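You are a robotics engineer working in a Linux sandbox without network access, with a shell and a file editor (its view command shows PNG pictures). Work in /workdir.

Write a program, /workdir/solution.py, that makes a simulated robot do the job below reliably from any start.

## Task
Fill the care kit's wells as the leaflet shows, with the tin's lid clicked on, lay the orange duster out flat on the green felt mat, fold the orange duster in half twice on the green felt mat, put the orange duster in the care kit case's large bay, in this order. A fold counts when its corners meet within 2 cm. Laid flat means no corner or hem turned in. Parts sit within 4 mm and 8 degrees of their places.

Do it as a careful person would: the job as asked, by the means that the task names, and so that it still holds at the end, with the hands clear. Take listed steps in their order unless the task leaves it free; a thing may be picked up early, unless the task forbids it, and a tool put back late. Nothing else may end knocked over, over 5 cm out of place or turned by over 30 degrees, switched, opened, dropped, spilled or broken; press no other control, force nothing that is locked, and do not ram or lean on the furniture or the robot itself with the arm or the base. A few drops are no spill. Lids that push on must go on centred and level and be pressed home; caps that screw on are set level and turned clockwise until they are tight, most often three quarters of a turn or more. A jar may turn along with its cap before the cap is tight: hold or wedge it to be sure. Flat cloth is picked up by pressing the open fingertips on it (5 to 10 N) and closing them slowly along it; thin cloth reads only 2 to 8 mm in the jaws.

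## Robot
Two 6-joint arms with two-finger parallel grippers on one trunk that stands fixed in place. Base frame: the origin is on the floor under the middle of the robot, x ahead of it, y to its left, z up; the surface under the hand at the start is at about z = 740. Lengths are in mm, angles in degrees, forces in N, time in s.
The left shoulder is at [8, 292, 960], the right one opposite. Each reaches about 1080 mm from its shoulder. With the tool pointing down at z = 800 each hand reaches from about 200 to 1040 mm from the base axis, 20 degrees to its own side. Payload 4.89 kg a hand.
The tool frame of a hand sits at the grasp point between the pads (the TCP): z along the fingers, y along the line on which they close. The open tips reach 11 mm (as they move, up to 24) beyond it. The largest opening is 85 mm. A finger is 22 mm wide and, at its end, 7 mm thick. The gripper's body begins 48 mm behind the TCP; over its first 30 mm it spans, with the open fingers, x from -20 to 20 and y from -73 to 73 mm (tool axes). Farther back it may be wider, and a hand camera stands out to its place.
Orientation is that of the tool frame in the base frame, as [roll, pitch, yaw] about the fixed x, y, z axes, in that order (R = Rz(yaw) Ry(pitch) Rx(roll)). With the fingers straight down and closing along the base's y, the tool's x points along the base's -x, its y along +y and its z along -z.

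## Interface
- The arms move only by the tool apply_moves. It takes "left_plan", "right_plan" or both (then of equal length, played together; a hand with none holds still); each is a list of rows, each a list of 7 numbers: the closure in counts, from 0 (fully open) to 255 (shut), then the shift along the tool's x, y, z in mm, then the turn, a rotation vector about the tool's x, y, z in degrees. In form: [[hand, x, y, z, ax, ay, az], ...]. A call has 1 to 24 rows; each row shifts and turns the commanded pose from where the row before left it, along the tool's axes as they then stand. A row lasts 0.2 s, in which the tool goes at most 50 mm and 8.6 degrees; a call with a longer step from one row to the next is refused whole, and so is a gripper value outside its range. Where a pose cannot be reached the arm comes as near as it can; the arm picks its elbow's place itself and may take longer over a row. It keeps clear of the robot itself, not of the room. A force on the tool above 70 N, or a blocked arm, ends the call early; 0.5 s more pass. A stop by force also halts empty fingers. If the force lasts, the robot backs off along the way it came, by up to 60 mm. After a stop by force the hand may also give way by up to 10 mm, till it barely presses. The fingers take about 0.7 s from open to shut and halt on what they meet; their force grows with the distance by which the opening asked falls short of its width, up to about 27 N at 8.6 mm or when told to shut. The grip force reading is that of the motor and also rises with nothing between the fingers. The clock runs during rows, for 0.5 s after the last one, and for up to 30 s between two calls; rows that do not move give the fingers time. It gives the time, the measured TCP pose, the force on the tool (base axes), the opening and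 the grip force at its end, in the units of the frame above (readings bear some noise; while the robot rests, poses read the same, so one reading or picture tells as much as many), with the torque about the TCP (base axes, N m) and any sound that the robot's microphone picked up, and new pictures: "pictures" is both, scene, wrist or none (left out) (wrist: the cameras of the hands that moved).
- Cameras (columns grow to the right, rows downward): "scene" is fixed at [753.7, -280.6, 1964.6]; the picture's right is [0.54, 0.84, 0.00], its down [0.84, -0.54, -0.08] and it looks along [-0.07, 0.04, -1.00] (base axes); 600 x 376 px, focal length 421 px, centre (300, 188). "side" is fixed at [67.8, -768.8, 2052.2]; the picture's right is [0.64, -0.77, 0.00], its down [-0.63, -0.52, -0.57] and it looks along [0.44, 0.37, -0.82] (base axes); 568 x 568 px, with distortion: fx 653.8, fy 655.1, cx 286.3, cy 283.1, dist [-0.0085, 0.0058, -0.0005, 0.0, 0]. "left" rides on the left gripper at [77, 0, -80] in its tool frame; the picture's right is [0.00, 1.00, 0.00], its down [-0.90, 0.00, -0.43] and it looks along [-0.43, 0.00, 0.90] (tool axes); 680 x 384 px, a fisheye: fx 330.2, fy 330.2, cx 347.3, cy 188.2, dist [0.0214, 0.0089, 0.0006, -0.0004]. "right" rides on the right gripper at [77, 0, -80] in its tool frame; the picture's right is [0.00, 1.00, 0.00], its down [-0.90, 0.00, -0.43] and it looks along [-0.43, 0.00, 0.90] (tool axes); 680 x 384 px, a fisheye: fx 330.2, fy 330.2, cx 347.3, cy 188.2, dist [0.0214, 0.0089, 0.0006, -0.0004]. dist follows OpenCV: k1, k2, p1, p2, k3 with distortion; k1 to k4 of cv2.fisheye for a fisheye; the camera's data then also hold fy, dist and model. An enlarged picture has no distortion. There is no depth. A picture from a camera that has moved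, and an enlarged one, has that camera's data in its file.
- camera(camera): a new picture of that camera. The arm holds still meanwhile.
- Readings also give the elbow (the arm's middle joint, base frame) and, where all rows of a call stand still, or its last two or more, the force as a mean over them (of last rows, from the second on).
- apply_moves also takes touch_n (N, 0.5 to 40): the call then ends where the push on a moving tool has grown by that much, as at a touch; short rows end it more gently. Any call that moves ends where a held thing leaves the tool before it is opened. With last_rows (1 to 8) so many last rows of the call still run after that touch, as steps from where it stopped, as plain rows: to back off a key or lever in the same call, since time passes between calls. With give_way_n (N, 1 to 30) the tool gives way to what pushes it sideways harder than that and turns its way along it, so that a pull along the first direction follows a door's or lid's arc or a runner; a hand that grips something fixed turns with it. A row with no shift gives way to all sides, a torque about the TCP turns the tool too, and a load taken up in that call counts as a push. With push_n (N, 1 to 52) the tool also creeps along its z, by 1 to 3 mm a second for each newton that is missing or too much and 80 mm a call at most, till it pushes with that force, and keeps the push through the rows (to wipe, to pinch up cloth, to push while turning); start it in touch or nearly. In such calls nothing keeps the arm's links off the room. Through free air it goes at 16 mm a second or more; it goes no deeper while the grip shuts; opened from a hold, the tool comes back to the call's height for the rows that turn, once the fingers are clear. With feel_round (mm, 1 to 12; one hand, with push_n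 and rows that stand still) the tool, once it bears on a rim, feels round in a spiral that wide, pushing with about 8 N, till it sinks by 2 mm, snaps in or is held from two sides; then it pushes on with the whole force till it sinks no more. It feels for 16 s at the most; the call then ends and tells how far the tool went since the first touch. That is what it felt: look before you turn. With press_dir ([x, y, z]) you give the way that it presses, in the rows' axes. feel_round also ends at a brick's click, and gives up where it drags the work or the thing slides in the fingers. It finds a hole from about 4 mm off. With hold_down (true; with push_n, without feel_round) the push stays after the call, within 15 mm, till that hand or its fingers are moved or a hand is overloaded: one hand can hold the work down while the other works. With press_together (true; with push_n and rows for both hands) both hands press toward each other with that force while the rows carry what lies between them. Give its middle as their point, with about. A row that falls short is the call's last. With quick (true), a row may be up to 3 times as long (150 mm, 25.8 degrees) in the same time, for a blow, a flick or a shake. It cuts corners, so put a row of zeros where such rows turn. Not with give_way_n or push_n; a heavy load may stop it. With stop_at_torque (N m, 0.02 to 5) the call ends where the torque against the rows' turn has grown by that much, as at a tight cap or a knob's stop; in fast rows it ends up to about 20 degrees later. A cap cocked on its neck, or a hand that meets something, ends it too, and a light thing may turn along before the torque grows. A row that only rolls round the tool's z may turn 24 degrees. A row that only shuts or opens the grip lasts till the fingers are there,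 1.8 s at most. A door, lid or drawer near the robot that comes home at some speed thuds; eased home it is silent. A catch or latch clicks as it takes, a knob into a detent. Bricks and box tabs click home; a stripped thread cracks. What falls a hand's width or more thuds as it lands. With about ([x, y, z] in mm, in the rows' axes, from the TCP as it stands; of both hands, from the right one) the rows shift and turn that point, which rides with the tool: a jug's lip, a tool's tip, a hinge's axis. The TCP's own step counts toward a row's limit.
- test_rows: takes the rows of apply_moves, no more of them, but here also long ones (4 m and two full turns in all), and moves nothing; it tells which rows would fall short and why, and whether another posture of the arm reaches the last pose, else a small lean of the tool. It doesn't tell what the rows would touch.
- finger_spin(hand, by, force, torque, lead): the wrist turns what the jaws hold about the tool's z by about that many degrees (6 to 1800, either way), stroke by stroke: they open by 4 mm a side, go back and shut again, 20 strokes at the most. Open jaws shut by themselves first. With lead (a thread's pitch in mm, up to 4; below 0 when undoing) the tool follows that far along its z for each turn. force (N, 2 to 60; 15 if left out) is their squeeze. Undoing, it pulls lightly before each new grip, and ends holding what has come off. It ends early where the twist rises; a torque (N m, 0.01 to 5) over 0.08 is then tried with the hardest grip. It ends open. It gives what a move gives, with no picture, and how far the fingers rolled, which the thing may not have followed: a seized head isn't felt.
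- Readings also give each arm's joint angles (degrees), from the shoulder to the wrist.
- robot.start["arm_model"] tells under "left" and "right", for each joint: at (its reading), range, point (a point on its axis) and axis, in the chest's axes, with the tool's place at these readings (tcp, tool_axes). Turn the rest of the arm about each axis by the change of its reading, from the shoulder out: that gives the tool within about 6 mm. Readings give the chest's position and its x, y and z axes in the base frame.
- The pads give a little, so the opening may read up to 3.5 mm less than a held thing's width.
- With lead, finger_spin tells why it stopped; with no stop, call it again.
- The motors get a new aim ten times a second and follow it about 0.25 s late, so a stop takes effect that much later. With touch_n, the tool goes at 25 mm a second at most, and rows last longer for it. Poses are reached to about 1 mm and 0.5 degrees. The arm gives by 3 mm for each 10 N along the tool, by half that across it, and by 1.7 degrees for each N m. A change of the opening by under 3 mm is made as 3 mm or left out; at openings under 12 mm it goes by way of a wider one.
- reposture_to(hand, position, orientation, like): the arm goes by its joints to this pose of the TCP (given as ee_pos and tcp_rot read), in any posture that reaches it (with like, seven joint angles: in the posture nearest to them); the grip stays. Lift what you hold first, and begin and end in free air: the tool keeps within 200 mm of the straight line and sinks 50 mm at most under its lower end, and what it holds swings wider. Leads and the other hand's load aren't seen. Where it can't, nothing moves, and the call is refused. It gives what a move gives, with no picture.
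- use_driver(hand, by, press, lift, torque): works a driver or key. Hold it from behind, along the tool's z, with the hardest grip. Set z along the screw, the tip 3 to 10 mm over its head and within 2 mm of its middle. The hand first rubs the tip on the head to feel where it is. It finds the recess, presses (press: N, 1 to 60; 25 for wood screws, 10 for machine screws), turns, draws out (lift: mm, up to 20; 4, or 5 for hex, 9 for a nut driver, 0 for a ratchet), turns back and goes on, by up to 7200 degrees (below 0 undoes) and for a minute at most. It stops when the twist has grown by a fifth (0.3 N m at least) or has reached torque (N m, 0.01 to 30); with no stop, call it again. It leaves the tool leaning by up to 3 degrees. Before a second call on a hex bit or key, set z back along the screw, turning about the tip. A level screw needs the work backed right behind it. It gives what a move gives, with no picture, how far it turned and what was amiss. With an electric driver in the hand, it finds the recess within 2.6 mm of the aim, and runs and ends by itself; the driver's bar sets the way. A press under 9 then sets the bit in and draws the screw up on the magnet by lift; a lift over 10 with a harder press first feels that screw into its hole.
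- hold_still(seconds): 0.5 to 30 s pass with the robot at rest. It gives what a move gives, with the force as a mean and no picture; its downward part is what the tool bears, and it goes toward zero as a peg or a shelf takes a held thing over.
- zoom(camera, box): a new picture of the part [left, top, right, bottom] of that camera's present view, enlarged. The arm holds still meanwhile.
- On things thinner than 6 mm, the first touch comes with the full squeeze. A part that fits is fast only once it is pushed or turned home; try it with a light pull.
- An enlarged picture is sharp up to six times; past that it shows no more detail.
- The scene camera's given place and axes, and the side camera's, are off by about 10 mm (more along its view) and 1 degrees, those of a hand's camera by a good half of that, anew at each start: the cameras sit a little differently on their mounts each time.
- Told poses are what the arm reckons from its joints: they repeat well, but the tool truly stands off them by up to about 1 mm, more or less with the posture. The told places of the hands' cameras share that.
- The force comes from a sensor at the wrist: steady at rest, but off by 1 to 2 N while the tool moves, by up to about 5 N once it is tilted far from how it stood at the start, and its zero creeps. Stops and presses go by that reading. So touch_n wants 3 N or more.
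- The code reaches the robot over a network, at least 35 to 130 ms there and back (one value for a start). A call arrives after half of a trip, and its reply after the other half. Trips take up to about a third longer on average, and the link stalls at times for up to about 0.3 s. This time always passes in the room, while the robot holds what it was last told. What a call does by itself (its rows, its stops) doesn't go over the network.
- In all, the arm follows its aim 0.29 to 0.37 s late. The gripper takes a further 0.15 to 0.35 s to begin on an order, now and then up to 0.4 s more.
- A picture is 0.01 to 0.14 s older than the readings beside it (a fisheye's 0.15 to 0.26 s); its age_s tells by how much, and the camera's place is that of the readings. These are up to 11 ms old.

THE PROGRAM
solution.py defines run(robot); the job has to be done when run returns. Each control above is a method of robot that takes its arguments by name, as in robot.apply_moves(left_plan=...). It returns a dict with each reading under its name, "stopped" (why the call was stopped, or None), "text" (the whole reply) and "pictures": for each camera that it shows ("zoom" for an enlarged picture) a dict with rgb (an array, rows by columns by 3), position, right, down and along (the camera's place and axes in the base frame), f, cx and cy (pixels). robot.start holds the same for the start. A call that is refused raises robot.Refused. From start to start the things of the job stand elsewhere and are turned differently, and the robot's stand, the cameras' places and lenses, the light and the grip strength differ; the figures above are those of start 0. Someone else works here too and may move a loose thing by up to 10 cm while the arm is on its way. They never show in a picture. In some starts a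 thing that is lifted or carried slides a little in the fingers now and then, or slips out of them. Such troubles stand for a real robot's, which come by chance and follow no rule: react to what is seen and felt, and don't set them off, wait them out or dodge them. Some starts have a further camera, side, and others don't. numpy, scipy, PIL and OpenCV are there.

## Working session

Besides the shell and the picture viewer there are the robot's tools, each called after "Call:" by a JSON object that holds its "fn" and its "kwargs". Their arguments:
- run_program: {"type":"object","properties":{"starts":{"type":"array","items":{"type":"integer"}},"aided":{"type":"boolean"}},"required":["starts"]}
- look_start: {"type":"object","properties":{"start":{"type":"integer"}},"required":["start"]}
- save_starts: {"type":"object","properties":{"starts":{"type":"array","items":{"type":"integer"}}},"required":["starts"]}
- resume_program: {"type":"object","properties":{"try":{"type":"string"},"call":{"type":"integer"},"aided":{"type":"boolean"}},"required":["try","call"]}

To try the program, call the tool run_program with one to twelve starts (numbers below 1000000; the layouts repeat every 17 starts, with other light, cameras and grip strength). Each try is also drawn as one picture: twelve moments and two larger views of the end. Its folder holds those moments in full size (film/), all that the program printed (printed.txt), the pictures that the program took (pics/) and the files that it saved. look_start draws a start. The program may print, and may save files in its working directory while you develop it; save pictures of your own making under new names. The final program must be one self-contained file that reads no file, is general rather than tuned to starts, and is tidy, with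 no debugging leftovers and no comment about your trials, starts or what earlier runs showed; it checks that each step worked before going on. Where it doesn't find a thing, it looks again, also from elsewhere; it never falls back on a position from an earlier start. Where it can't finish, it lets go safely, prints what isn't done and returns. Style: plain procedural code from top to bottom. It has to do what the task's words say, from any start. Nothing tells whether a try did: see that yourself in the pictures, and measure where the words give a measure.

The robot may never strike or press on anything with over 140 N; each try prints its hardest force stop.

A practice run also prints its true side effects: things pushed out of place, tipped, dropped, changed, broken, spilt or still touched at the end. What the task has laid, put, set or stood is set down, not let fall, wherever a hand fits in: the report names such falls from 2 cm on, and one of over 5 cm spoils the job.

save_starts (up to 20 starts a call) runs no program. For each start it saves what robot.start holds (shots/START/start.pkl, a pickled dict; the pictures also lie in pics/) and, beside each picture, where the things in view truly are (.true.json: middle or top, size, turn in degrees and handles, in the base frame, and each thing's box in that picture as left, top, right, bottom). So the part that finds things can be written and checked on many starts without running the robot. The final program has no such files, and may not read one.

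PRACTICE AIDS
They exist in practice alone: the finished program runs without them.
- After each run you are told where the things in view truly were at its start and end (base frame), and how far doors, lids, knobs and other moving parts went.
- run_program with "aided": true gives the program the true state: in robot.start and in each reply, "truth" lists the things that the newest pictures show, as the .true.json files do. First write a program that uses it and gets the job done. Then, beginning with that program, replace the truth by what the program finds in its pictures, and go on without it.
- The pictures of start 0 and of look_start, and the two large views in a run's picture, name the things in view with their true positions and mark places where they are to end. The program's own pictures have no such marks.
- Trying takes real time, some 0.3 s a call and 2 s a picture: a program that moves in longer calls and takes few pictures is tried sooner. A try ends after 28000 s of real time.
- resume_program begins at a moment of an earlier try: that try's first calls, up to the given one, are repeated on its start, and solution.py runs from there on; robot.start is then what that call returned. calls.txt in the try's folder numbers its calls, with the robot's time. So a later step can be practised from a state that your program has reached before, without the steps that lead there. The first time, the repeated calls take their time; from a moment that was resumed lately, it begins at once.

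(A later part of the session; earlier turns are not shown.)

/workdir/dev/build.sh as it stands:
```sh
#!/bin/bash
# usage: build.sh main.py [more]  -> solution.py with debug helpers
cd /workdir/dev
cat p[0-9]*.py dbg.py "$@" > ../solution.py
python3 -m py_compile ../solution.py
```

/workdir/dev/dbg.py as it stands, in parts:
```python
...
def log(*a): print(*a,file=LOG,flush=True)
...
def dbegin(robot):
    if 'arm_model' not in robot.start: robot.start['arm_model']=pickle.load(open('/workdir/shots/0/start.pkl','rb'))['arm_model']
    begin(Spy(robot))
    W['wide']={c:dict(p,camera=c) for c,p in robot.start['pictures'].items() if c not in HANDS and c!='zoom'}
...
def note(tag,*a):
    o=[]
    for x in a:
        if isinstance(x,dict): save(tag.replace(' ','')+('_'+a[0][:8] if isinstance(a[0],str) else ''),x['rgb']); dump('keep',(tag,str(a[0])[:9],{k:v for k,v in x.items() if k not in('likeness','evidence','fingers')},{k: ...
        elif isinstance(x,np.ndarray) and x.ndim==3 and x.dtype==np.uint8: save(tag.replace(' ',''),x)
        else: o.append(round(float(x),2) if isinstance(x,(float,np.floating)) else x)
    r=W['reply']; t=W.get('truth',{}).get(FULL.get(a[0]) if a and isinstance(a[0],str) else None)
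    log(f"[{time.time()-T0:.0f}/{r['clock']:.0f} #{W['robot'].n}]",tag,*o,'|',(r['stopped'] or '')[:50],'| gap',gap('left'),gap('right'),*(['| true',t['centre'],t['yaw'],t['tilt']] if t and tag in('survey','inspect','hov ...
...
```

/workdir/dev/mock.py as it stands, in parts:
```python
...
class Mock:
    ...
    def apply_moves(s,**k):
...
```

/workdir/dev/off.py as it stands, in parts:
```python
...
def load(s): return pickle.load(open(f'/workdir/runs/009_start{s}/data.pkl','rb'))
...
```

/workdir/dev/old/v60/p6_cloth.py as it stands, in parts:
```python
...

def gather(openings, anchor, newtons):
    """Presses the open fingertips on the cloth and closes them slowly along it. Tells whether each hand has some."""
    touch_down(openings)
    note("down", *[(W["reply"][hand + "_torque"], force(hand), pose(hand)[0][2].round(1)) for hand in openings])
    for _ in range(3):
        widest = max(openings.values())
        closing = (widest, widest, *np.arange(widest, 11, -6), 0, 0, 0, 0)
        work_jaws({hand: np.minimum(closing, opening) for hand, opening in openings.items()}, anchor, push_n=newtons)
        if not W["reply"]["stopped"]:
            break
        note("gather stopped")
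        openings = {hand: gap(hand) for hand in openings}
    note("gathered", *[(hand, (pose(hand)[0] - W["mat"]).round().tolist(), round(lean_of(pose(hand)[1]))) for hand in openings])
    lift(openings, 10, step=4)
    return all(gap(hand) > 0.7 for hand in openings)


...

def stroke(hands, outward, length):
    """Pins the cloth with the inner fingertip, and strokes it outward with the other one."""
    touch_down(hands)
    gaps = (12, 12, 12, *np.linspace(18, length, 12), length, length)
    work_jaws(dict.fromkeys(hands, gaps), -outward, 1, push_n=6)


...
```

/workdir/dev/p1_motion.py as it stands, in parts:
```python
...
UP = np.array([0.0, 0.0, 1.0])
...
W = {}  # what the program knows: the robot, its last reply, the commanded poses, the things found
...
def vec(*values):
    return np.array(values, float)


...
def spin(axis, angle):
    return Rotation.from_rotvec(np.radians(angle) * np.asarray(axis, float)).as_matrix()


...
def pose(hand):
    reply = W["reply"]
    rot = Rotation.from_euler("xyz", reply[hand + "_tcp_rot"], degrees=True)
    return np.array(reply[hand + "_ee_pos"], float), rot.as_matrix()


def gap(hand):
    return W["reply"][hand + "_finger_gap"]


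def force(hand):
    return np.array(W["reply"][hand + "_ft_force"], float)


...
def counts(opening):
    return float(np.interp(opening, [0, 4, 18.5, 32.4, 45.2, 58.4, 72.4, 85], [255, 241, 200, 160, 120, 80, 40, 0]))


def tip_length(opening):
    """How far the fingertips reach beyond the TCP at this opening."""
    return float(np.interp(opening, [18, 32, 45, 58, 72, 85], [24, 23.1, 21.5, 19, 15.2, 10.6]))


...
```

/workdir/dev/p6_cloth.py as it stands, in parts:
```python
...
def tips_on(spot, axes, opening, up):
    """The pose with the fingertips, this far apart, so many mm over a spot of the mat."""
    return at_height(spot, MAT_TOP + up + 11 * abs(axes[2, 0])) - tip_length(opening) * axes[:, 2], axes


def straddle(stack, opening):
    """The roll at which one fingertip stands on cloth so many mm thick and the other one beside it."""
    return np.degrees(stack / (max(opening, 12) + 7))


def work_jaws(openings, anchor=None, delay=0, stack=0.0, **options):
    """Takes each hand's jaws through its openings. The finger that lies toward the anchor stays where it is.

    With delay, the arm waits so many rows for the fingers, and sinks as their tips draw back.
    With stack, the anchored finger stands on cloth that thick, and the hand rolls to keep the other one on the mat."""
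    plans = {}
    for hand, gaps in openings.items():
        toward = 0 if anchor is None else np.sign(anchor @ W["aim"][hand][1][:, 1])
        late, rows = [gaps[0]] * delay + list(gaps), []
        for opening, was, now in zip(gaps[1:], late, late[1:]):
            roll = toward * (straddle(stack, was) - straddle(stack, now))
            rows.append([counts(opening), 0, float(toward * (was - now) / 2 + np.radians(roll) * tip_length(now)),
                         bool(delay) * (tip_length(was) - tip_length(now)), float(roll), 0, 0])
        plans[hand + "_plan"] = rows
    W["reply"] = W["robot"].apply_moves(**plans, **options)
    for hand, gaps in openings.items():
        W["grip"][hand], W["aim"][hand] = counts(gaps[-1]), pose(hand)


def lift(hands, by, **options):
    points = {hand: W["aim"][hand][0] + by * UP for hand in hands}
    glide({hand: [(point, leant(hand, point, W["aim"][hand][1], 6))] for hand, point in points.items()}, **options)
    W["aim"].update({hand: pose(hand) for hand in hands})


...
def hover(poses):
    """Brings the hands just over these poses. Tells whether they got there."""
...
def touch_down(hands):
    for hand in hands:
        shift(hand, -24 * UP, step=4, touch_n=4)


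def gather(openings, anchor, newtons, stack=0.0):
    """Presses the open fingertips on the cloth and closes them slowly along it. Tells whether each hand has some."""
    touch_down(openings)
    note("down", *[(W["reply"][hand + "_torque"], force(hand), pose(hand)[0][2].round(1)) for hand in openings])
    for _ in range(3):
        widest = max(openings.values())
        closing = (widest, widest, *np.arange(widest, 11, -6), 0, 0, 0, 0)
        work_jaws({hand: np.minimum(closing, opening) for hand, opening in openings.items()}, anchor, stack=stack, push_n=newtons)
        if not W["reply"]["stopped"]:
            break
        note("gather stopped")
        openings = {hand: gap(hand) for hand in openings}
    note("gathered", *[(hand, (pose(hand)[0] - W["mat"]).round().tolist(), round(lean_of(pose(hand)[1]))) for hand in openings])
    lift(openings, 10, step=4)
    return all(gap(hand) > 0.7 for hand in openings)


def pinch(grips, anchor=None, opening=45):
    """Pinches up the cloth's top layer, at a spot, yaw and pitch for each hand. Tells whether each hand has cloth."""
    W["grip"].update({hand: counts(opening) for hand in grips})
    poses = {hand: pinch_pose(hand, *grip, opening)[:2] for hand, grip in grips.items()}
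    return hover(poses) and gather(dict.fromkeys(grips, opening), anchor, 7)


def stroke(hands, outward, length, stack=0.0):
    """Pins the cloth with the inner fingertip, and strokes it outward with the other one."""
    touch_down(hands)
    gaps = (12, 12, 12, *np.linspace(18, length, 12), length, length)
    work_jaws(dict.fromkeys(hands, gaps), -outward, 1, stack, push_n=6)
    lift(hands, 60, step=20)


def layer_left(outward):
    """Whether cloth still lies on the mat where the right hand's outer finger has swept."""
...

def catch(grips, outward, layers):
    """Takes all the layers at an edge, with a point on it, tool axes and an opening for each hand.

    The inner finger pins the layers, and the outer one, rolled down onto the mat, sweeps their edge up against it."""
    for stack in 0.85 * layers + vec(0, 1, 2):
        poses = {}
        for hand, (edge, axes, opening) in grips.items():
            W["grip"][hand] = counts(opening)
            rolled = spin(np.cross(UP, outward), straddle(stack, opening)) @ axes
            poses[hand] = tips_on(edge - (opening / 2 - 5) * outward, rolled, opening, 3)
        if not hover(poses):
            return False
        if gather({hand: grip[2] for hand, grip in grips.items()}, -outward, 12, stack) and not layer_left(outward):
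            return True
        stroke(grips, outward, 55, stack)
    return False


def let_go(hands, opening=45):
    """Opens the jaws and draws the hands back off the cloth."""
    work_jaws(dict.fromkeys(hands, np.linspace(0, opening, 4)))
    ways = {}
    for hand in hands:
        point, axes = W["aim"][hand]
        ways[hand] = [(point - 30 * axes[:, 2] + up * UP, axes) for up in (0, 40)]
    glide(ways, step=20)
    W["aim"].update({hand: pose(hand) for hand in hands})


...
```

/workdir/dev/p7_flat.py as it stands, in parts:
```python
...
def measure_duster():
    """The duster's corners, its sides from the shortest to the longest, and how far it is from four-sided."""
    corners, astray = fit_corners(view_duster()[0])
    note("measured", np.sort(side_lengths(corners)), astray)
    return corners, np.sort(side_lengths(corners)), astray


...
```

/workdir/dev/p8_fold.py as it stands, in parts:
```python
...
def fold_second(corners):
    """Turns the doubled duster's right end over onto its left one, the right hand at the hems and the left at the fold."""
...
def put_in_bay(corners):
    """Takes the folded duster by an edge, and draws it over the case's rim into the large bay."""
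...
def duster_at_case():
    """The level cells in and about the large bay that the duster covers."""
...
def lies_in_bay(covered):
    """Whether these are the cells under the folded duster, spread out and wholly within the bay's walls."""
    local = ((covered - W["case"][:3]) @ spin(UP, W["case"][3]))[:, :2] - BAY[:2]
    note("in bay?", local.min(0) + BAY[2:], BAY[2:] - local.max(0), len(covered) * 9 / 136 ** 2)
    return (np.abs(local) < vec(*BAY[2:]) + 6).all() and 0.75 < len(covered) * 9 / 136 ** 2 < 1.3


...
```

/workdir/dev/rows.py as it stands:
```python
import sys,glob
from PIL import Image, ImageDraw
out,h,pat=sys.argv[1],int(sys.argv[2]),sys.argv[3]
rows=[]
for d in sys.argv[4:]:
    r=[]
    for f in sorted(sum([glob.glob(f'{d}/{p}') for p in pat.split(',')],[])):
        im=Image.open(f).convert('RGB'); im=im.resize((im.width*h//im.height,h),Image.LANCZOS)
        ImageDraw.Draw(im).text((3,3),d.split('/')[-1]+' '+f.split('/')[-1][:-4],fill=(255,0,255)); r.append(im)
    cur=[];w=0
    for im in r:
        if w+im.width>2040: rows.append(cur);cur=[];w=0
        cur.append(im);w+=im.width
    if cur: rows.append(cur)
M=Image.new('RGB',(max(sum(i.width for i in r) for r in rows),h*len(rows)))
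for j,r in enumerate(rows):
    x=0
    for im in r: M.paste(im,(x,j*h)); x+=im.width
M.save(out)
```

Call:
{"fn": "resume_program", "kwargs": {"try": "056_start10", "call": 122, "aided": true}}

```text
start 10: the program ran to its end; ended at 377 s after 61 calls; force stops 0; side effects: none; picture: runs/061_start10/film.png
truly, at the start (base frame, mm): care kit case middle [774.0, -441.0, 754.0], turned -133.0 degrees; beeswax tin middle [638.0, 117.0, 755.0], turned -140.0 degrees; buffing brush middle [638.0, 256.0, 755.0], turned -159.0 degrees; leather oil bottle middle [751.0, 167.0, 778.0], turned -119.0 degrees; leather dye bottle middle [588.0, 321.0, 774.0], turned 49.0 degrees; wool dauber middle [782.0, 95.0, 766.0], turned 107.0 degrees; edge slicker middle [774.0, 376.0, 754.0], turned 168.0 degrees; suede eraser middle [781.0, 250.0, 757.0], turned -100.0 degrees; beeswax tin lid middle [663.0, 368.0, 744.0], turned 63.0 degrees; orange duster middle [706.0, -17.0, 761.0], its own corners [[618.0, 4.0, 760.0], [690.0, -18.0, 743.0], [696.0, -79.0, 743.0], [722.0, 78.0, 741.0]], 25% lying open; green felt mat top [770.0, -130.0, 742.0], turned -90.0 degrees; care kit case's large bay top [831.0, -494.0, 747.0], turned -133.0 degrees
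truly, at the end (base frame, mm): care kit case middle [774.0, -441.0, 754.0], turned -133.0 degrees; beeswax tin middle [638.0, 117.0, 755.0], turned -140.0 degrees; buffing brush middle [638.0, 256.0, 755.0], turned -159.0 degrees; leather oil bottle middle [751.0, 167.0, 778.0], turned -119.0 degrees; leather dye bottle middle [588.0, 321.0, 774.0], turned 49.0 degrees; wool dauber middle [782.0, 95.0, 766.0], turned 107.0 degrees; edge slicker middle [774.0, 376.0, 754.0], turned 168.0 degrees; suede eraser middle [781.0, 250.0, 757.0], turned -100.0 degrees; beeswax tin lid middle [663.0, 368.0, 744.0], turned 63.0 degrees; orange duster middle [897.0, -476.0, 761.0], its own corners [[1021.0, -446.0, 747.0], [879.0, -377.0, 748.0], [767.0, -524.0, 768.0], [921.0, -489.0, 747.0]], 32% lying open; green felt mat top [770.0, -130.0, 742.0], turned -90.0 degrees; care kit case's large bay top [831.0, -494.0, 747.0], turned -133.0 degrees; kit leaflet middle [956.0, 290.0, 873.0], turned -90.0 degrees
```

```bash
cd /workdir; cut -c1-200 runs/061_start10/log.txt; python3 dev/rows.py pics/a.png 280 'd*.png' runs/061_start10
```

```text
wall 07:26:43
   cloth  [[-13, 182, 1], [-13, 175, 2], [-15, -97, 5], [-15, -92, 1]] open 0.51 top 11.0 sides [  7. 273.   6. 275.] diag [280. 268.]
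[17/254 #4] measured [137.8 138.1 273.9 279. ] 4.44 |  | gap 85.2 85.2
[46/265 #8] down ([0.18, 0.12, 0.11], array([ 0.5, -1.2,  1.3]), np.float64(768.7)) ([0.04, 0.04, 0.02], array([ 0.6, -0.3,  1.2]), np.float64(766.1)) | stopped in row 6 (right hand): the force on the
[72/268 #9] gathered ('left', [-134.0, -81.0, 27.0], 29) ('right', [-28.0, -69.0, 25.0], 5) |  | gap 1.9 2.8
[171/286 #17] down ([0.12, 0.14, 0.08], array([ 0.7, -1. ,  1.6]), np.float64(770.2)) ([0.02, -0.14, -0.01], array([-0.6,  0.1,  1.7]), np.float64(766.6)) | stopped in row 6 (right hand): the force on
[196/289 #18] gathered ('left', [-134.0, -82.0, 27.0], 29) ('right', [-27.0, -69.0, 25.0], 8) |  | gap 1.6 1.9
[213/291 #19] SHORT left [-132.7  -79.4   30. ] [ 1.6  2.5 -7.1] 0.53 [] |  | gap 1.6 1.9
[219/291 #21] caught 0.0 -8.2 |  | gap 1.6 1.9
   cloth  [[-21, 177, 2], [-18, 165, 1], [-12, -64, 5], [-12, -69, 1]] open 0.47 top 18.0 sides [ 12. 230.   6. 247.] diag [242. 235.]
held {'left': np.float64(20.111050392051844), 'right': np.float64(32.14027930193889)}
[279/298 #24] laid |  | gap 1.6 1.9
   cloth  [[-21, 177, 1], [-19, 168, 1], [-11, 127, 33], [-127, 12, 6]] open 0.28 top 46.0 sides [  9.  53. 166. 196.] diag [ 60. 190.]
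[294/300 #26] opened |  | gap 49.9 50.5
   cloth  [[-21, 177, 1], [-19, 169, 1], [-9, 156, 18], [-128, 13, 4]] open 0.28 top 32.0 sides [  8.  24. 187. 196.] diag [ 30. 190.]
[303/303 #28] released |  | gap 49.9 50.5
   cloth  [[-21, 177, 1], [-19, 169, 1], [-9, 156, 18], [-128, 13, 4]] open 0.28 top 32.0 sides [  8.  24. 187. 196.] diag [ 30. 190.]
[307/306 #29] SHORT left [-137.5  195.   150.5] [-0.5 -0.1 -7.5] 9.7 ['left hand out of reach, approached as far as the arm can: row 4 (row 4: the arm would meet the other arm; short by 5.0 mm and 7.0
[352/322 #36] stroked |  | gap 49.9 71.3
   cloth  [[-21, 177, 1], [-20, 171, 1], [-6, 180, 9], [-129, 29, 12]] open 0.28 top 31.0 sides [  6.  18. 195. 184.] diag [ 17. 179.]
   cloth  [[-21, 177, 1], [-20, 171, 1], [-6, 180, 9], [-129, 29, 12]] open 0.28 top 31.0 sides [  6.  18. 195. 184.] diag [ 17. 179.]
[362/326 #40] measured [135.  135.4 145.1 155.8] 13.3 |  | gap 84.9 85.2
[379/335 #43] down ([0.03, -0.03, -0.01], array([-0.4, -0.3,  1.3]), np.float64(765.3)) | stopped in row 6 (right hand): the force on the to | gap 84.9 44.3
[394/338 #44] gathered ('right', [-44.0, 123.0, 25.0], 10) |  | gap 84.9 6.5
[403/340 #45] SHORT right [-47.  123.5  28.7] [-3.1  0.4 -6.2] 0.82 [] |  | gap 84.9 1.9
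[408/340 #47] caught 0.0 10.3 |  | gap 84.9 1.9
   cloth  [[-40, 174, 1], [-41, 165, 2], [-14, 160, 7], [-133, 29, 13]] open 0.23 top 38.0 sides [  9.  28. 177. 173.] diag [ 30. 165.]
[408/340 #47] inner finger leads 1.0 |  | gap 84.9 1.9
[471/352 #51] over bay |  | gap 84.9 1.9
   cloth  [[186, -279, 5], [179, -221, 1], [128, -242, 150], [165, -355, 18]] open 0.14 top 150.0 sides [ 59. 159. 178.  80.] diag [160. 136.]
[505/357 #53] in bay |  | gap 84.9 1.9
   cloth  [[251, -316, 5], [109, -246, 7], [-5, -386, 27], [151, -359, 5]] open 0.32 top 51.0 sides [158. 182. 161. 109.] diag [267. 121.]
[561/377 #61] bay [1535    0    0] |  | gap 84.9 85.2
[561/377 #61] bay |  | gap 84.9 85.2
   cloth end [[251, -316, 5], [109, -247, 6], [-2, -394, 26], [151, -359, 5]] open 0.32 top 50.0 sides [158. 186. 159. 109.] diag [267. 120.]
[561/377 #61] in bay? [-23.3  41.7] [ 26.1 -36. ] 0.85 |  | gap 84.9 85.2
False
wall 07:36:00
```

View /workdir/pics/a.png

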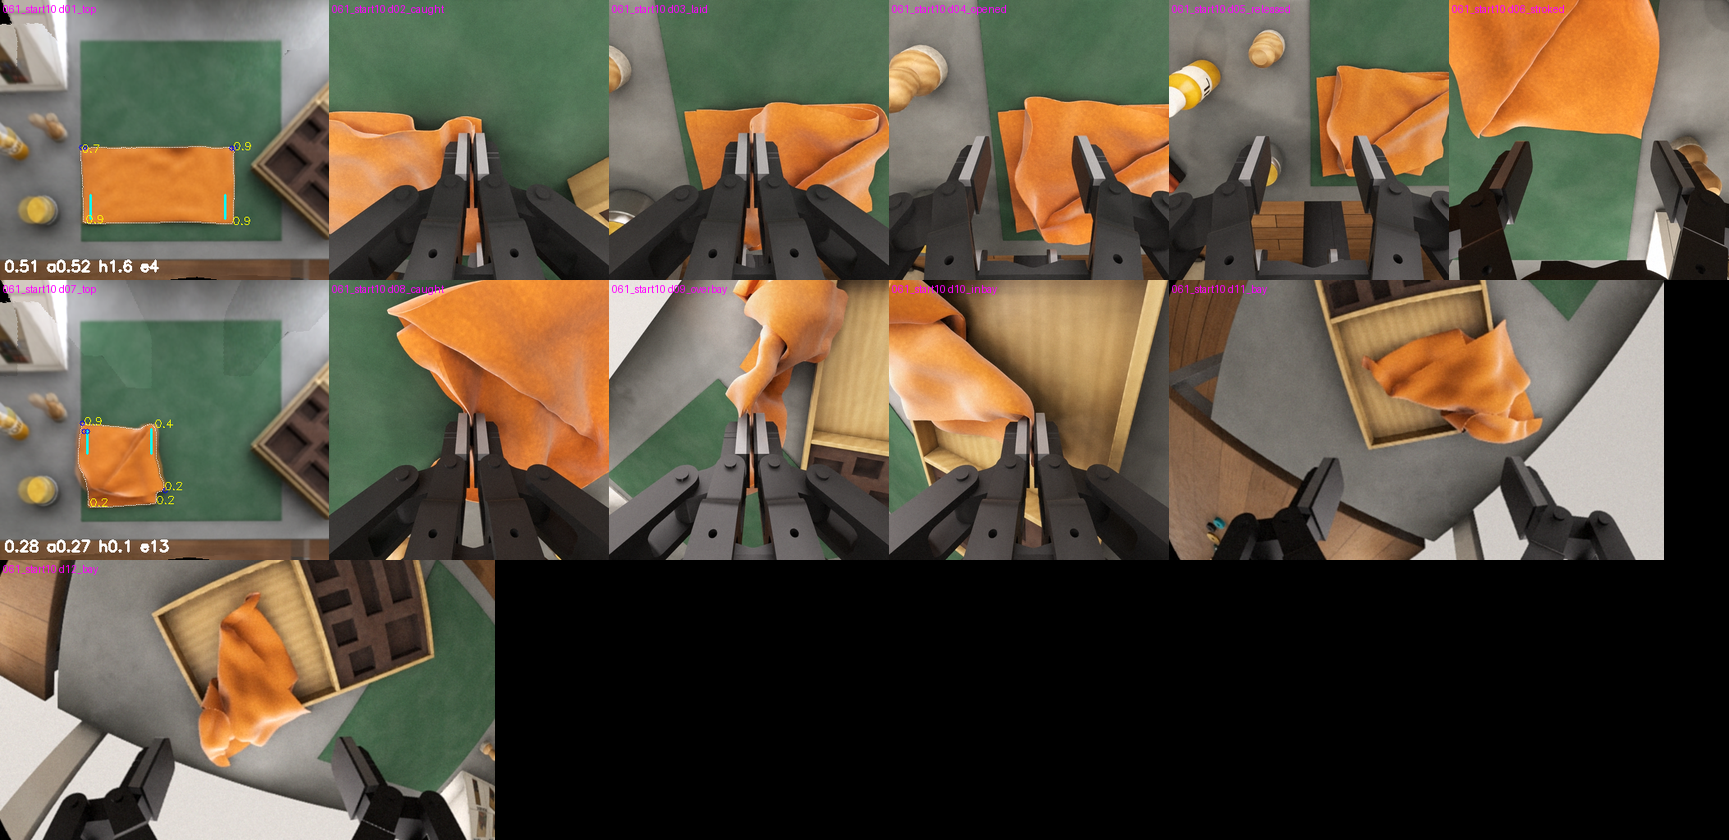

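```bash
cd /workdir; python3 - <<'E'
p='dev/p6_cloth.py'; s=open(p).read()
old=open('dev/old/v60/p6_cloth.py').read()
a=s.index('def straddle'); b=s.index('def lift(')
s=s[:a]+old[old.index('def work_jaws'):old.index('def lift(')]+s[b:]
s=s.replace('def gather(openings, anchor, newtons, stack=0.0):','def gather(openings, anchor, newtons):').replace('anchor, stack=stack, push_n','anchor, push_n')
s=s.replace('def stroke(hands, outward, length, stack=0.0):','def stroke(hands, outward, length):').replace('1, stack, push_n=6','1, push_n=6')
s=s.replace('''    touch_down(openings)
    note("down", *[(W["reply"][hand + "_torque"], force(hand), pose(hand)[0][2].round(1)) for hand in openings])
''','')
s=s.replace('''    return hover(poses) and gather(dict.fromkeys(grips, opening), anchor, 7)''','''    if not hover(poses):
        return False
    touch_down(grips)
    return gather(dict.fromkeys(grips, opening), anchor, 7)''')
a=s.index('def catch('); b=s.index('def let_go(')
s=s[:a]+'''def load_on_fingertips(hand):
    """The force on the hand, and its torque about the point between the fingertips, in N mm."""
    lever = tip_length(gap(hand)) * pose(hand)[1][:, 2]
    return np.array([force(hand), 1000 * vec(*W["reply"][hand + "_torque"]) - np.cross(lever, force(hand))])


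def settle(hand, outward, free):
    """Rolls the pressing hand till both fingertips bear. Free is the load that it read in the air."""
    axis, roll = np.cross(UP, outward), 0.0
    for _ in range(SCAN):
        axes = W["aim"][hand][1]
        rows = [[W["grip"][hand], 0, 0, 0, *(roll * axes.T @ axis).tolist()]] + [[W["grip"][hand], 0, 0, 0, 0, 0, 0]] * 4
        W["reply"] = W["robot"].apply_moves(**{hand + "_plan": rows}, about=[0, 0, tip_length(gap(hand))], push_n=12)
        W["aim"][hand] = pose(hand)
        push, torque = load_on_fingertips(hand) - free
        outer = -(torque @ axis) / (max(push[2], 4) * (gap(hand) / 2 + 3.5))
        note("settle", roll, -np.degrees(np.arcsin(abs(pose(hand)[1][2, 1]))), outer, push, torque, pose(hand)[0][2])
        roll = PLAN.pop(0) if PLAN else None
        if roll is None:
            if abs(outer) < 0.45:
                break
            roll = -0.7 * np.clip(outer, -1, 1)


def catch(grips, outward, layers):
    """Takes all the layers at an edge, with a point on it, tool axes and an opening for each hand.

    The inner finger pins the layers, and the outer one, rolled down onto the mat, sweeps their edge up against it."""
    for _ in range(1):
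        poses = {}
        for hand, (edge, axes, opening) in grips.items():
            W["grip"][hand] = counts(opening)
            poses[hand] = tips_on(edge - (opening / 2 - 5) * outward, spin(np.cross(UP, outward), 0.85 * layers) @ axes, opening, 3)
        if not hover(poses):
            return False
        W["reply"] = W["robot"].hold_still(seconds=0.5)
        free = load_on_fingertips("right")
        touch_down(grips)
        settle("right", outward, free)
        if gather({hand: grip[2] for hand, grip in grips.items()}, -outward, 12) and not layer_left(outward):
            return True
        stroke(grips, outward, 55)
    return False


'''+s[b:]
open(p,'w').write(s)
E
cat > dev/e2.py <<'E'
ROUNDS=10; TRIES=1; BACKS=0
OPEN,OPEN2=50,50
SRC='/workdir/runs/056_start10'
SCAN=30
def run(robot):
    global PLAN
    dbegin(robot); log('wall',time.strftime('%X'))
    try:
        W.update(pickle.load(open(SRC+'/W00.pkl','rb'))); W['in the way']=np.zeros((0,3)); W['missed']=[]
        corners,sides,astray=measure_duster()
        PLAN=[-.6,-.6,.6,.6,.6,.6,-.6,-.6]
        fold_second(corners)
        corners,sides,astray=measure_duster()
        PLAN=[-.6,-.6,-.6,.6,.6,.6,.6,.6,-.6,-.6]
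        put_in_bay(corners)
        covered=duster_at_case(); log(len(covered) and lies_in_bay(covered))
    except Unfinished as e: log('UNFINISHED',e)
    except Exception:
        import traceback; log(traceback.format_exc())
    log('wall',time.strftime('%X'))
E
bash dev/build.sh e2.py; sed -n '/^def gather/,/^def stroke/p' dev/p6_cloth.py
```

```text
def gather(openings, anchor, newtons):
    """Presses the open fingertips on the cloth and closes them slowly along it. Tells whether each hand has some."""
    for _ in range(3):
        widest = max(openings.values())
        closing = (widest, widest, *np.arange(widest, 11, -6), 0, 0, 0, 0)
        work_jaws({hand: np.minimum(closing, opening) for hand, opening in openings.items()}, anchor, push_n=newtons)
        if not W["reply"]["stopped"]:
            break
        note("gather stopped")
        openings = {hand: gap(hand) for hand in openings}
    note("gathered", *[(hand, (pose(hand)[0] - W["mat"]).round().tolist(), round(lean_of(pose(hand)[1]))) for hand in openings])
    lift(openings, 10, step=4)
    return all(gap(hand) > 0.7 for hand in openings)


def pinch(grips, anchor=None, opening=45):
    """Pinches up the cloth's top layer, at a spot, yaw and pitch for each hand. Tells whether each hand has cloth."""
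    W["grip"].update({hand: counts(opening) for hand in grips})
    poses = {hand: pinch_pose(hand, *grip, opening)[:2] for hand, grip in grips.items()}
    if not hover(poses):
        return False
    touch_down(grips)
    return gather(dict.fromkeys(grips, opening), anchor, 7)


def stroke(hands, outward, length):
```

Call:
{"fn": "resume_program", "kwargs": {"try": "056_start10", "call": 122, "aided": true}}

```text
start 10: the program ran to its end; ended at 399 s after 75 calls; force stops 0; side effects: none; picture: runs/062_start10/film.png
truly, at the start (base frame, mm): care kit case middle [774.0, -441.0, 754.0], turned -133.0 degrees; beeswax tin middle [638.0, 117.0, 755.0], turned -140.0 degrees; buffing brush middle [638.0, 256.0, 755.0], turned -159.0 degrees; leather oil bottle middle [751.0, 167.0, 778.0], turned -119.0 degrees; leather dye bottle middle [588.0, 321.0, 774.0], turned 49.0 degrees; wool dauber middle [782.0, 95.0, 766.0], turned 107.0 degrees; edge slicker middle [774.0, 376.0, 754.0], turned 168.0 degrees; suede eraser middle [781.0, 250.0, 757.0], turned -100.0 degrees; beeswax tin lid middle [663.0, 368.0, 744.0], turned 63.0 degrees; orange duster middle [706.0, -17.0, 761.0], its own corners [[618.0, 4.0, 760.0], [690.0, -18.0, 743.0], [696.0, -79.0, 743.0], [722.0, 78.0, 741.0]], 25% lying open; green felt mat top [770.0, -130.0, 742.0], turned -90.0 degrees; care kit case's large bay top [831.0, -494.0, 747.0], turned -133.0 degrees
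truly, at the end (base frame, mm): care kit case middle [774.0, -441.0, 754.0], turned -133.0 degrees; beeswax tin middle [638.0, 117.0, 755.0], turned -140.0 degrees; buffing brush middle [638.0, 256.0, 755.0], turned -159.0 degrees; leather oil bottle middle [751.0, 167.0, 778.0], turned -119.0 degrees; leather dye bottle middle [588.0, 321.0, 774.0], turned 49.0 degrees; wool dauber middle [782.0, 95.0, 766.0], turned 107.0 degrees; edge slicker middle [774.0, 376.0, 754.0], turned 168.0 degrees; suede eraser middle [781.0, 250.0, 757.0], turned -100.0 degrees; beeswax tin lid middle [663.0, 368.0, 744.0], turned 63.0 degrees; orange duster middle [821.0, -505.0, 751.0], its own corners [[742.0, -500.0, 772.0], [743.0, -505.0, 770.0], [728.0, -520.0, 768.0], [736.0, -526.0, 767.0]], 27% lying open; green felt mat top [770.0, -130.0, 742.0], turned -90.0 degrees; care kit case's large bay top [831.0, -494.0, 747.0], turned -133.0 degrees; kit leaflet middle [956.0, 290.0, 873.0], turned -90.0 degrees
```

```bash
cd /workdir; cut -c1-170 runs/062_start10/log.txt | sed 's/|  | gap/gap/'; python3 dev/rows.py pics/a.png 280 'd*.png' runs/062_start10
```

```text
wall 07:38:46
   cloth  [[-13, 182, 1], [-13, 175, 2], [-15, -97, 5], [-15, -92, 1]] open 0.51 top 11.0 sides [  7. 273.   6. 275.] diag [280. 268.]
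[15/254 #4] measured [137.5 137.8 273.9 278.8] 4.17 gap 85.2 85.2
[53/268 #10] settle 0.0 -1.5 -0.35 [ 0.2 -0.4 10.2] [102.8 -42.3  19.8] 763.5 gap 23.9 50.8
[62/270 #11] settle -0.6 -1.2 -0.49 [-0.9  0.2 11.9] [171.  -95.7  -0.3] 763.5 gap 23.9 51.1
[70/272 #12] settle -0.6 -1.0 -0.74 [-0.9  0.4 12. ] [257.8 -65.3 -20.1] 763.5 gap 23.9 51.1
[80/273 #13] settle 0.6 -1.2 -0.28 [-0.2  0.6 10.1] [ 83.7 -30.8 -19.7] 763.6 gap 23.9 51.1
[90/275 #14] settle 0.6 -1.5 0.07 [-3.1  0.  12.7] [-26.7 -60.9 -51.7] 763.5 gap 23.9 51.1
[97/277 #15] settle 0.6 -1.8 0.41 [-0.8 -0.3 12. ] [-141.6  -62.9   -0.7] 763.3 gap 23.9 51.1
[106/279 #16] settle 0.6 -2.1 1.24 [-1.7 -1.1 10.8] [-385.8 -121.8  -72.1] 763.5 gap 23.9 50.8
[115/281 #17] settle -0.6 -1.8 0.62 [-3.  -0.3 10.6] [-190.7  -88.6  -12.2] 763.5 gap 23.9 50.8
[123/283 #18] settle -0.6 -1.7 0.1 [ 0.2  0.2 10.6] [-30.5 -23.   20.2] 763.5 gap 23.9 50.8
[140/286 #19] gathered ('left', [-133.0, -80.0, 27.0], 28) ('right', [-29.0, -54.0, 26.0], 2) gap 1.6 7.8
[149/287 #20] SHORT left [-132.4  -78.1   28.6] [ 0.3  2.2 -8. ] 0.67 [] gap 1.6 6.8
[153/287 #22] caught 0.0 -1.4 gap 1.6 6.8
   cloth  [[-14, 179, 1], [-14, 172, 2], [-19, -53, 17], [-20, -52, 4]] open 0.45 top 31.0 sides [  7. 227.  13. 232.] diag [234. 225.]
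held {'left': np.float64(18.629093783536838), 'right': np.float64(44.63629246743617)}
[198/295 #25] laid gap 1.6 2.5
   cloth  [[-14, 179, 1], [-14, 173, 2], [-17, 115, 44], [-22, 115, 31]] open 0.25 top 57.0 sides [ 6. 72. 14. 71.] diag [77. 65.]
[212/297 #27] opened gap 49.6 49.9
   cloth  [[-14, 180, 1], [-15, 174, 2], [-11, 169, 16], [-17, 144, 16]] open 0.26 top 17.0 sides [ 6. 15. 26. 39.] diag [19. 33.]
[219/300 #29] released gap 49.6 49.9
   cloth  [[-14, 180, 1], [-15, 174, 2], [-11, 169, 16], [-17, 144, 16]] open 0.26 top 17.0 sides [ 6. 15. 26. 39.] diag [19. 33.]
[221/302 #30] SHORT left [-136.6  197.1  154.9] [ 0.5  0.7 -3.1] 3.33 ['left hand out of reach, approached as far as the arm can: row 4 (row 4: the arm would meet the oth
[286/319 #37] stroked gap 49.6 71.6
   cloth  [[-14, 180, 1], [-14, 174, 2], [-10, 177, 11], [-19, 168, 13]] open 0.27 top 17.0 sides [ 6. 10. 13. 18.] diag [11. 13.]
   cloth  [[-14, 180, 1], [-14, 174, 2], [-10, 177, 11], [-19, 168, 13]] open 0.27 top 17.0 sides [ 6. 10. 13. 18.] diag [11. 13.]
[296/323 #41] measured [134.9 137.9 140.3 142.4] 5.38 gap 85.2 85.2
[323/335 #46] settle 0.0 -2.9 1.01 [ 0.8 -1.9 11.3] [ -41.5 -335.2   -1.9] 763.4 gap 85.2 51.5
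[333/337 #47] settle -0.6 -2.5 0.23 [-0.6 -1.1 12.1] [ 11.8 -82.6  -0.9] 763.2 gap 85.2 51.5
[344/339 #48] settle -0.6 -2.4 -0.09 [-0.8 -0.8 12.4] [-34.2  33.5  -0.6] 763.3 gap 85.2 51.1
[354/341 #49] settle -0.6 -1.8 -0.23 [ 0.   0.4 11.3] [-99.4  73.2  30.4] 763.3 gap 85.2 51.1
[364/342 #50] settle 0.6 -2.3 -0.15 [-1.2 -1.1 11.1] [-58.   46.8 -20.8] 763.4 gap 85.2 51.1
[374/344 #51] settle 0.6 -2.5 0.28 [-0.6 -3.2 11.3] [ 65.  -92.  -22.7] 763.4 gap 85.2 51.1
[385/346 #52] settle 0.6 -2.9 1.16 [ 0.6 -1.9 11.2] [ -22.  -379.2  -11.9] 763.5 gap 85.2 51.5
[395/348 #53] settle 0.6 -3.1 1.31 [ 0.9  0.1 11.6] [ -43.3 -444.4   -9.7] 763.8 gap 85.2 51.5
[406/350 #54] settle 0.6 -3.8 1.4 [ 1.6 -2.1 10.5] [ -68.3 -431.8   -2.7] 763.5 gap 85.2 51.5
[416/351 #55] settle -0.6 -3.3 0.91 [ 2.1 -1.7 12.1] [ -86.1 -321.6    8.1] 763.1 gap 85.2 51.5
[428/353 #56] settle -0.6 -3.0 0.77 [ 2.2 -0.4 11.4] [ -91.9 -257.3   -0.4] 763.5 gap 85.2 51.1
[437/355 #57] settle -0.54 -2.5 0.33 [ 1.1 -1.5 11. ] [ -89.5 -107.2   -1.2] 763.4 gap 85.2 51.1
[466/359 #58] gathered ('right', [-52.0, 111.0, 26.0], 3) gap 85.2 5.9
[480/361 #59] SHORT right [-55.7 110.5  29. ] [-3.5 -0.4 -6.8] 0.51 [] gap 85.2 5.3
[485/361 #61] caught 0.0 3.1 gap 85.2 5.3
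   cloth  [[-27, 165, 5], [-30, 160, 12], [-32, 150, 36], [-47, 140, 41]] open 0.22 top 41.0 sides [ 9. 26. 19. 48.] diag [35. 39.]
[485/361 #61] inner finger leads 1.0 gap 85.2 5.3
[574/373 #65] over bay gap 85.2 5.3
   cloth  [[127, -207, 136], [129, -212, 144], [134, -237, 165], [128, -249, 166]] open 0.07 top 166.0 sides [10. 33. 13. 52.] diag [42. 43.]
[624/378 #67] in bay gap 85.2 4.7
   cloth  [[9, -339, 35], [10, -347, 45], [8, -377, 56], [0, -389, 51]] open 0.22 top 59.0 sides [13. 32. 16. 53.] diag [43. 44.]
[680/398 #75] bay [1915   23] gap 85.2 85.2
[680/398 #75] bay gap 85.2 85.2
   cloth end [[-27, -370, 30], [-26, -375, 28], [-41, -390, 26], [-33, -396, 25]] open 0.27 top 30.0 sides [ 5. 21. 10. 27.] diag [25. 22.]
[680/398 #75] in bay? [28.1 11.5] [-2.6 14.7] 0.93 gap 85.2 85.2
True
wall 07:50:04
```

View /workdir/pics/a.png

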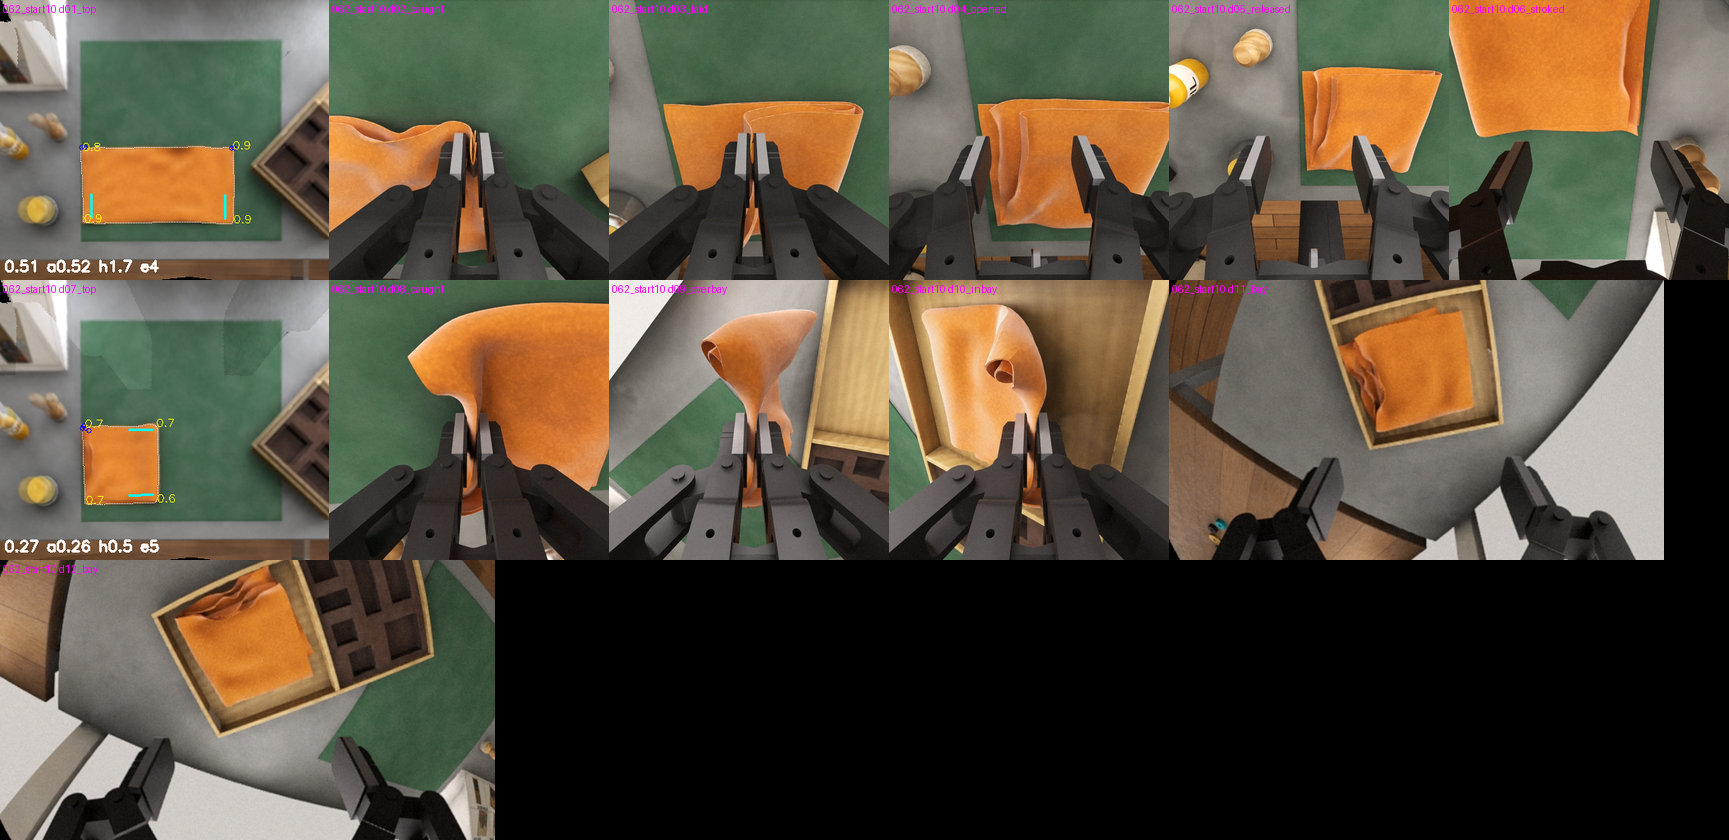

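```bash
cd /workdir; python3 - <<'E'
import re,ast,glob,itertools,numpy as np
for d in sorted(glob.glob('runs/056*')+glob.glob('runs/05[78]*')):
    L=open(d+'/log.txt').read().splitlines()
    for i,l in enumerate(L):
        if 'edge caught' in l:
            def sp(l):
                c=np.array(ast.literal_eval(re.search(r'\[\[.*\]\]',l).group(0)),float)
                return round(max(np.linalg.norm(a-b) for a,b in itertools.combinations(c,2))), (c-c[0]).astype(int).tolist()
            m=max(j for j in range(i) if 'measured' in L[j])
            e=[x for x in L if x.startswith('EDGE')]
            end=[x for x in L if 'cloth end' in x]
            print(d[5:],e,l[l.index('leads'):].replace('|',''),'\n    before',sp(L[m-1]),'\n    after',sp(end[0]))
E
python3 dev/rows.py pics/a.png 230 'd*edgecaught.png,d*overbay.png,d*_bay.png' runs/056_start0 runs/056_start15 runs/056_start16 runs/056_start19 runs/056_start6
```

```text
056_start0 ['EDGE 180'] leads -1.0    gap 85.2 2.3 
    before (31, [[0, 0, 0], [-17, -7, 6], [-5, -30, -6], [-1, -29, -5]]) 
    after (82, [[0, 0, 0], [-29, 3, 2], [23, -59, -12], [14, -42, -12]])
056_start1 ['EDGE -90'] leads 1.0    gap 85.1 8.5 
    before (18, [[0, 0, 0], [0, 2, -8], [13, -7, -7], [10, -12, -8]]) 
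    after (135, [[0, 0, 0], [-84, -16, -13], [-92, -97, -17], [-12, -17, -3]])
056_start10 ['EDGE 180'] leads -1.0    gap 85.2 2.8 
    before (24, [[0, 0, 0], [1, -6, 0], [2, -5, 11], [1, -19, 15]]) 
    after (12, [[0, 0, 0], [-4, -4, 3], [-5, -3, 7], [6, -6, 2]])
056_start15 ['EDGE 180'] leads -1.0    gap 84.8 2.9 
    before (26, [[0, 0, 0], [-1, -2, 0], [7, -21, 14], [3, -7, 15]]) 
    after (39, [[0, 0, 0], [-13, -35, 12], [-11, -10, 15], [-5, -5, 14]])
056_start16 ['EDGE -90'] leads 1.0    gap 85.1 9.9 
    before (18, [[0, 0, 0], [-2, 1, 0], [-1, 10, -1], [-9, 15, -2]]) 
    after (21, [[0, 0, 0], [-6, -6, 1], [10, 5, -6], [1, -11, 0]])
056_start19 ['EDGE 180'] leads -1.0    gap 85.1 4.3 
    before (16, [[0, 0, 0], [-10, -8, -9], [-10, -5, -8], [-7, 8, -9]]) 
    after (22, [[0, 0, 0], [-15, 2, -12], [-7, 5, -12], [6, 7, -12]])
056_start6 ['EDGE -90'] leads 1.0    gap 85.1 2.9 
    before (40, [[0, 0, 0], [-9, -11, 18], [4, -33, 22], [2, -3, 0]]) 
    after (65, [[0, 0, 0], [-27, 5, -11], [-48, 41, -10], [-2, -4, 2]])
056_start7 ['EDGE -90'] leads -1.0    gap 85.1 2.4 
    before (12, [[0, 0, 0], [-10, -4, 2], [0, -5, -2], [1, -7, -2]]) 
    after (32, [[0, 0, 0], [-3, 18, 0], [-27, -2, -6], [-6, -4, -5]])
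057_start27 [] leads 1.0    gap 84.7 3.1 
    before (282, [[0, 0, 0], [8, 6, 2], [56, 276, 0], [62, 267, 0]]) 
    after (43, [[0, 0, 0], [2, 7, -1], [26, -24, 3], [19, -32, 2]])
058_start10 [] leads 1.0    gap 85.2 5.9 
    before (37, [[0, 0, 0], [0, -7, 1], [-7, -5, 15], [-14, -30, 16]]) 
    after (22, [[0, 0, 0], [2, -8, -3], [-4, -6, -9], [3, -16, -15]])
```

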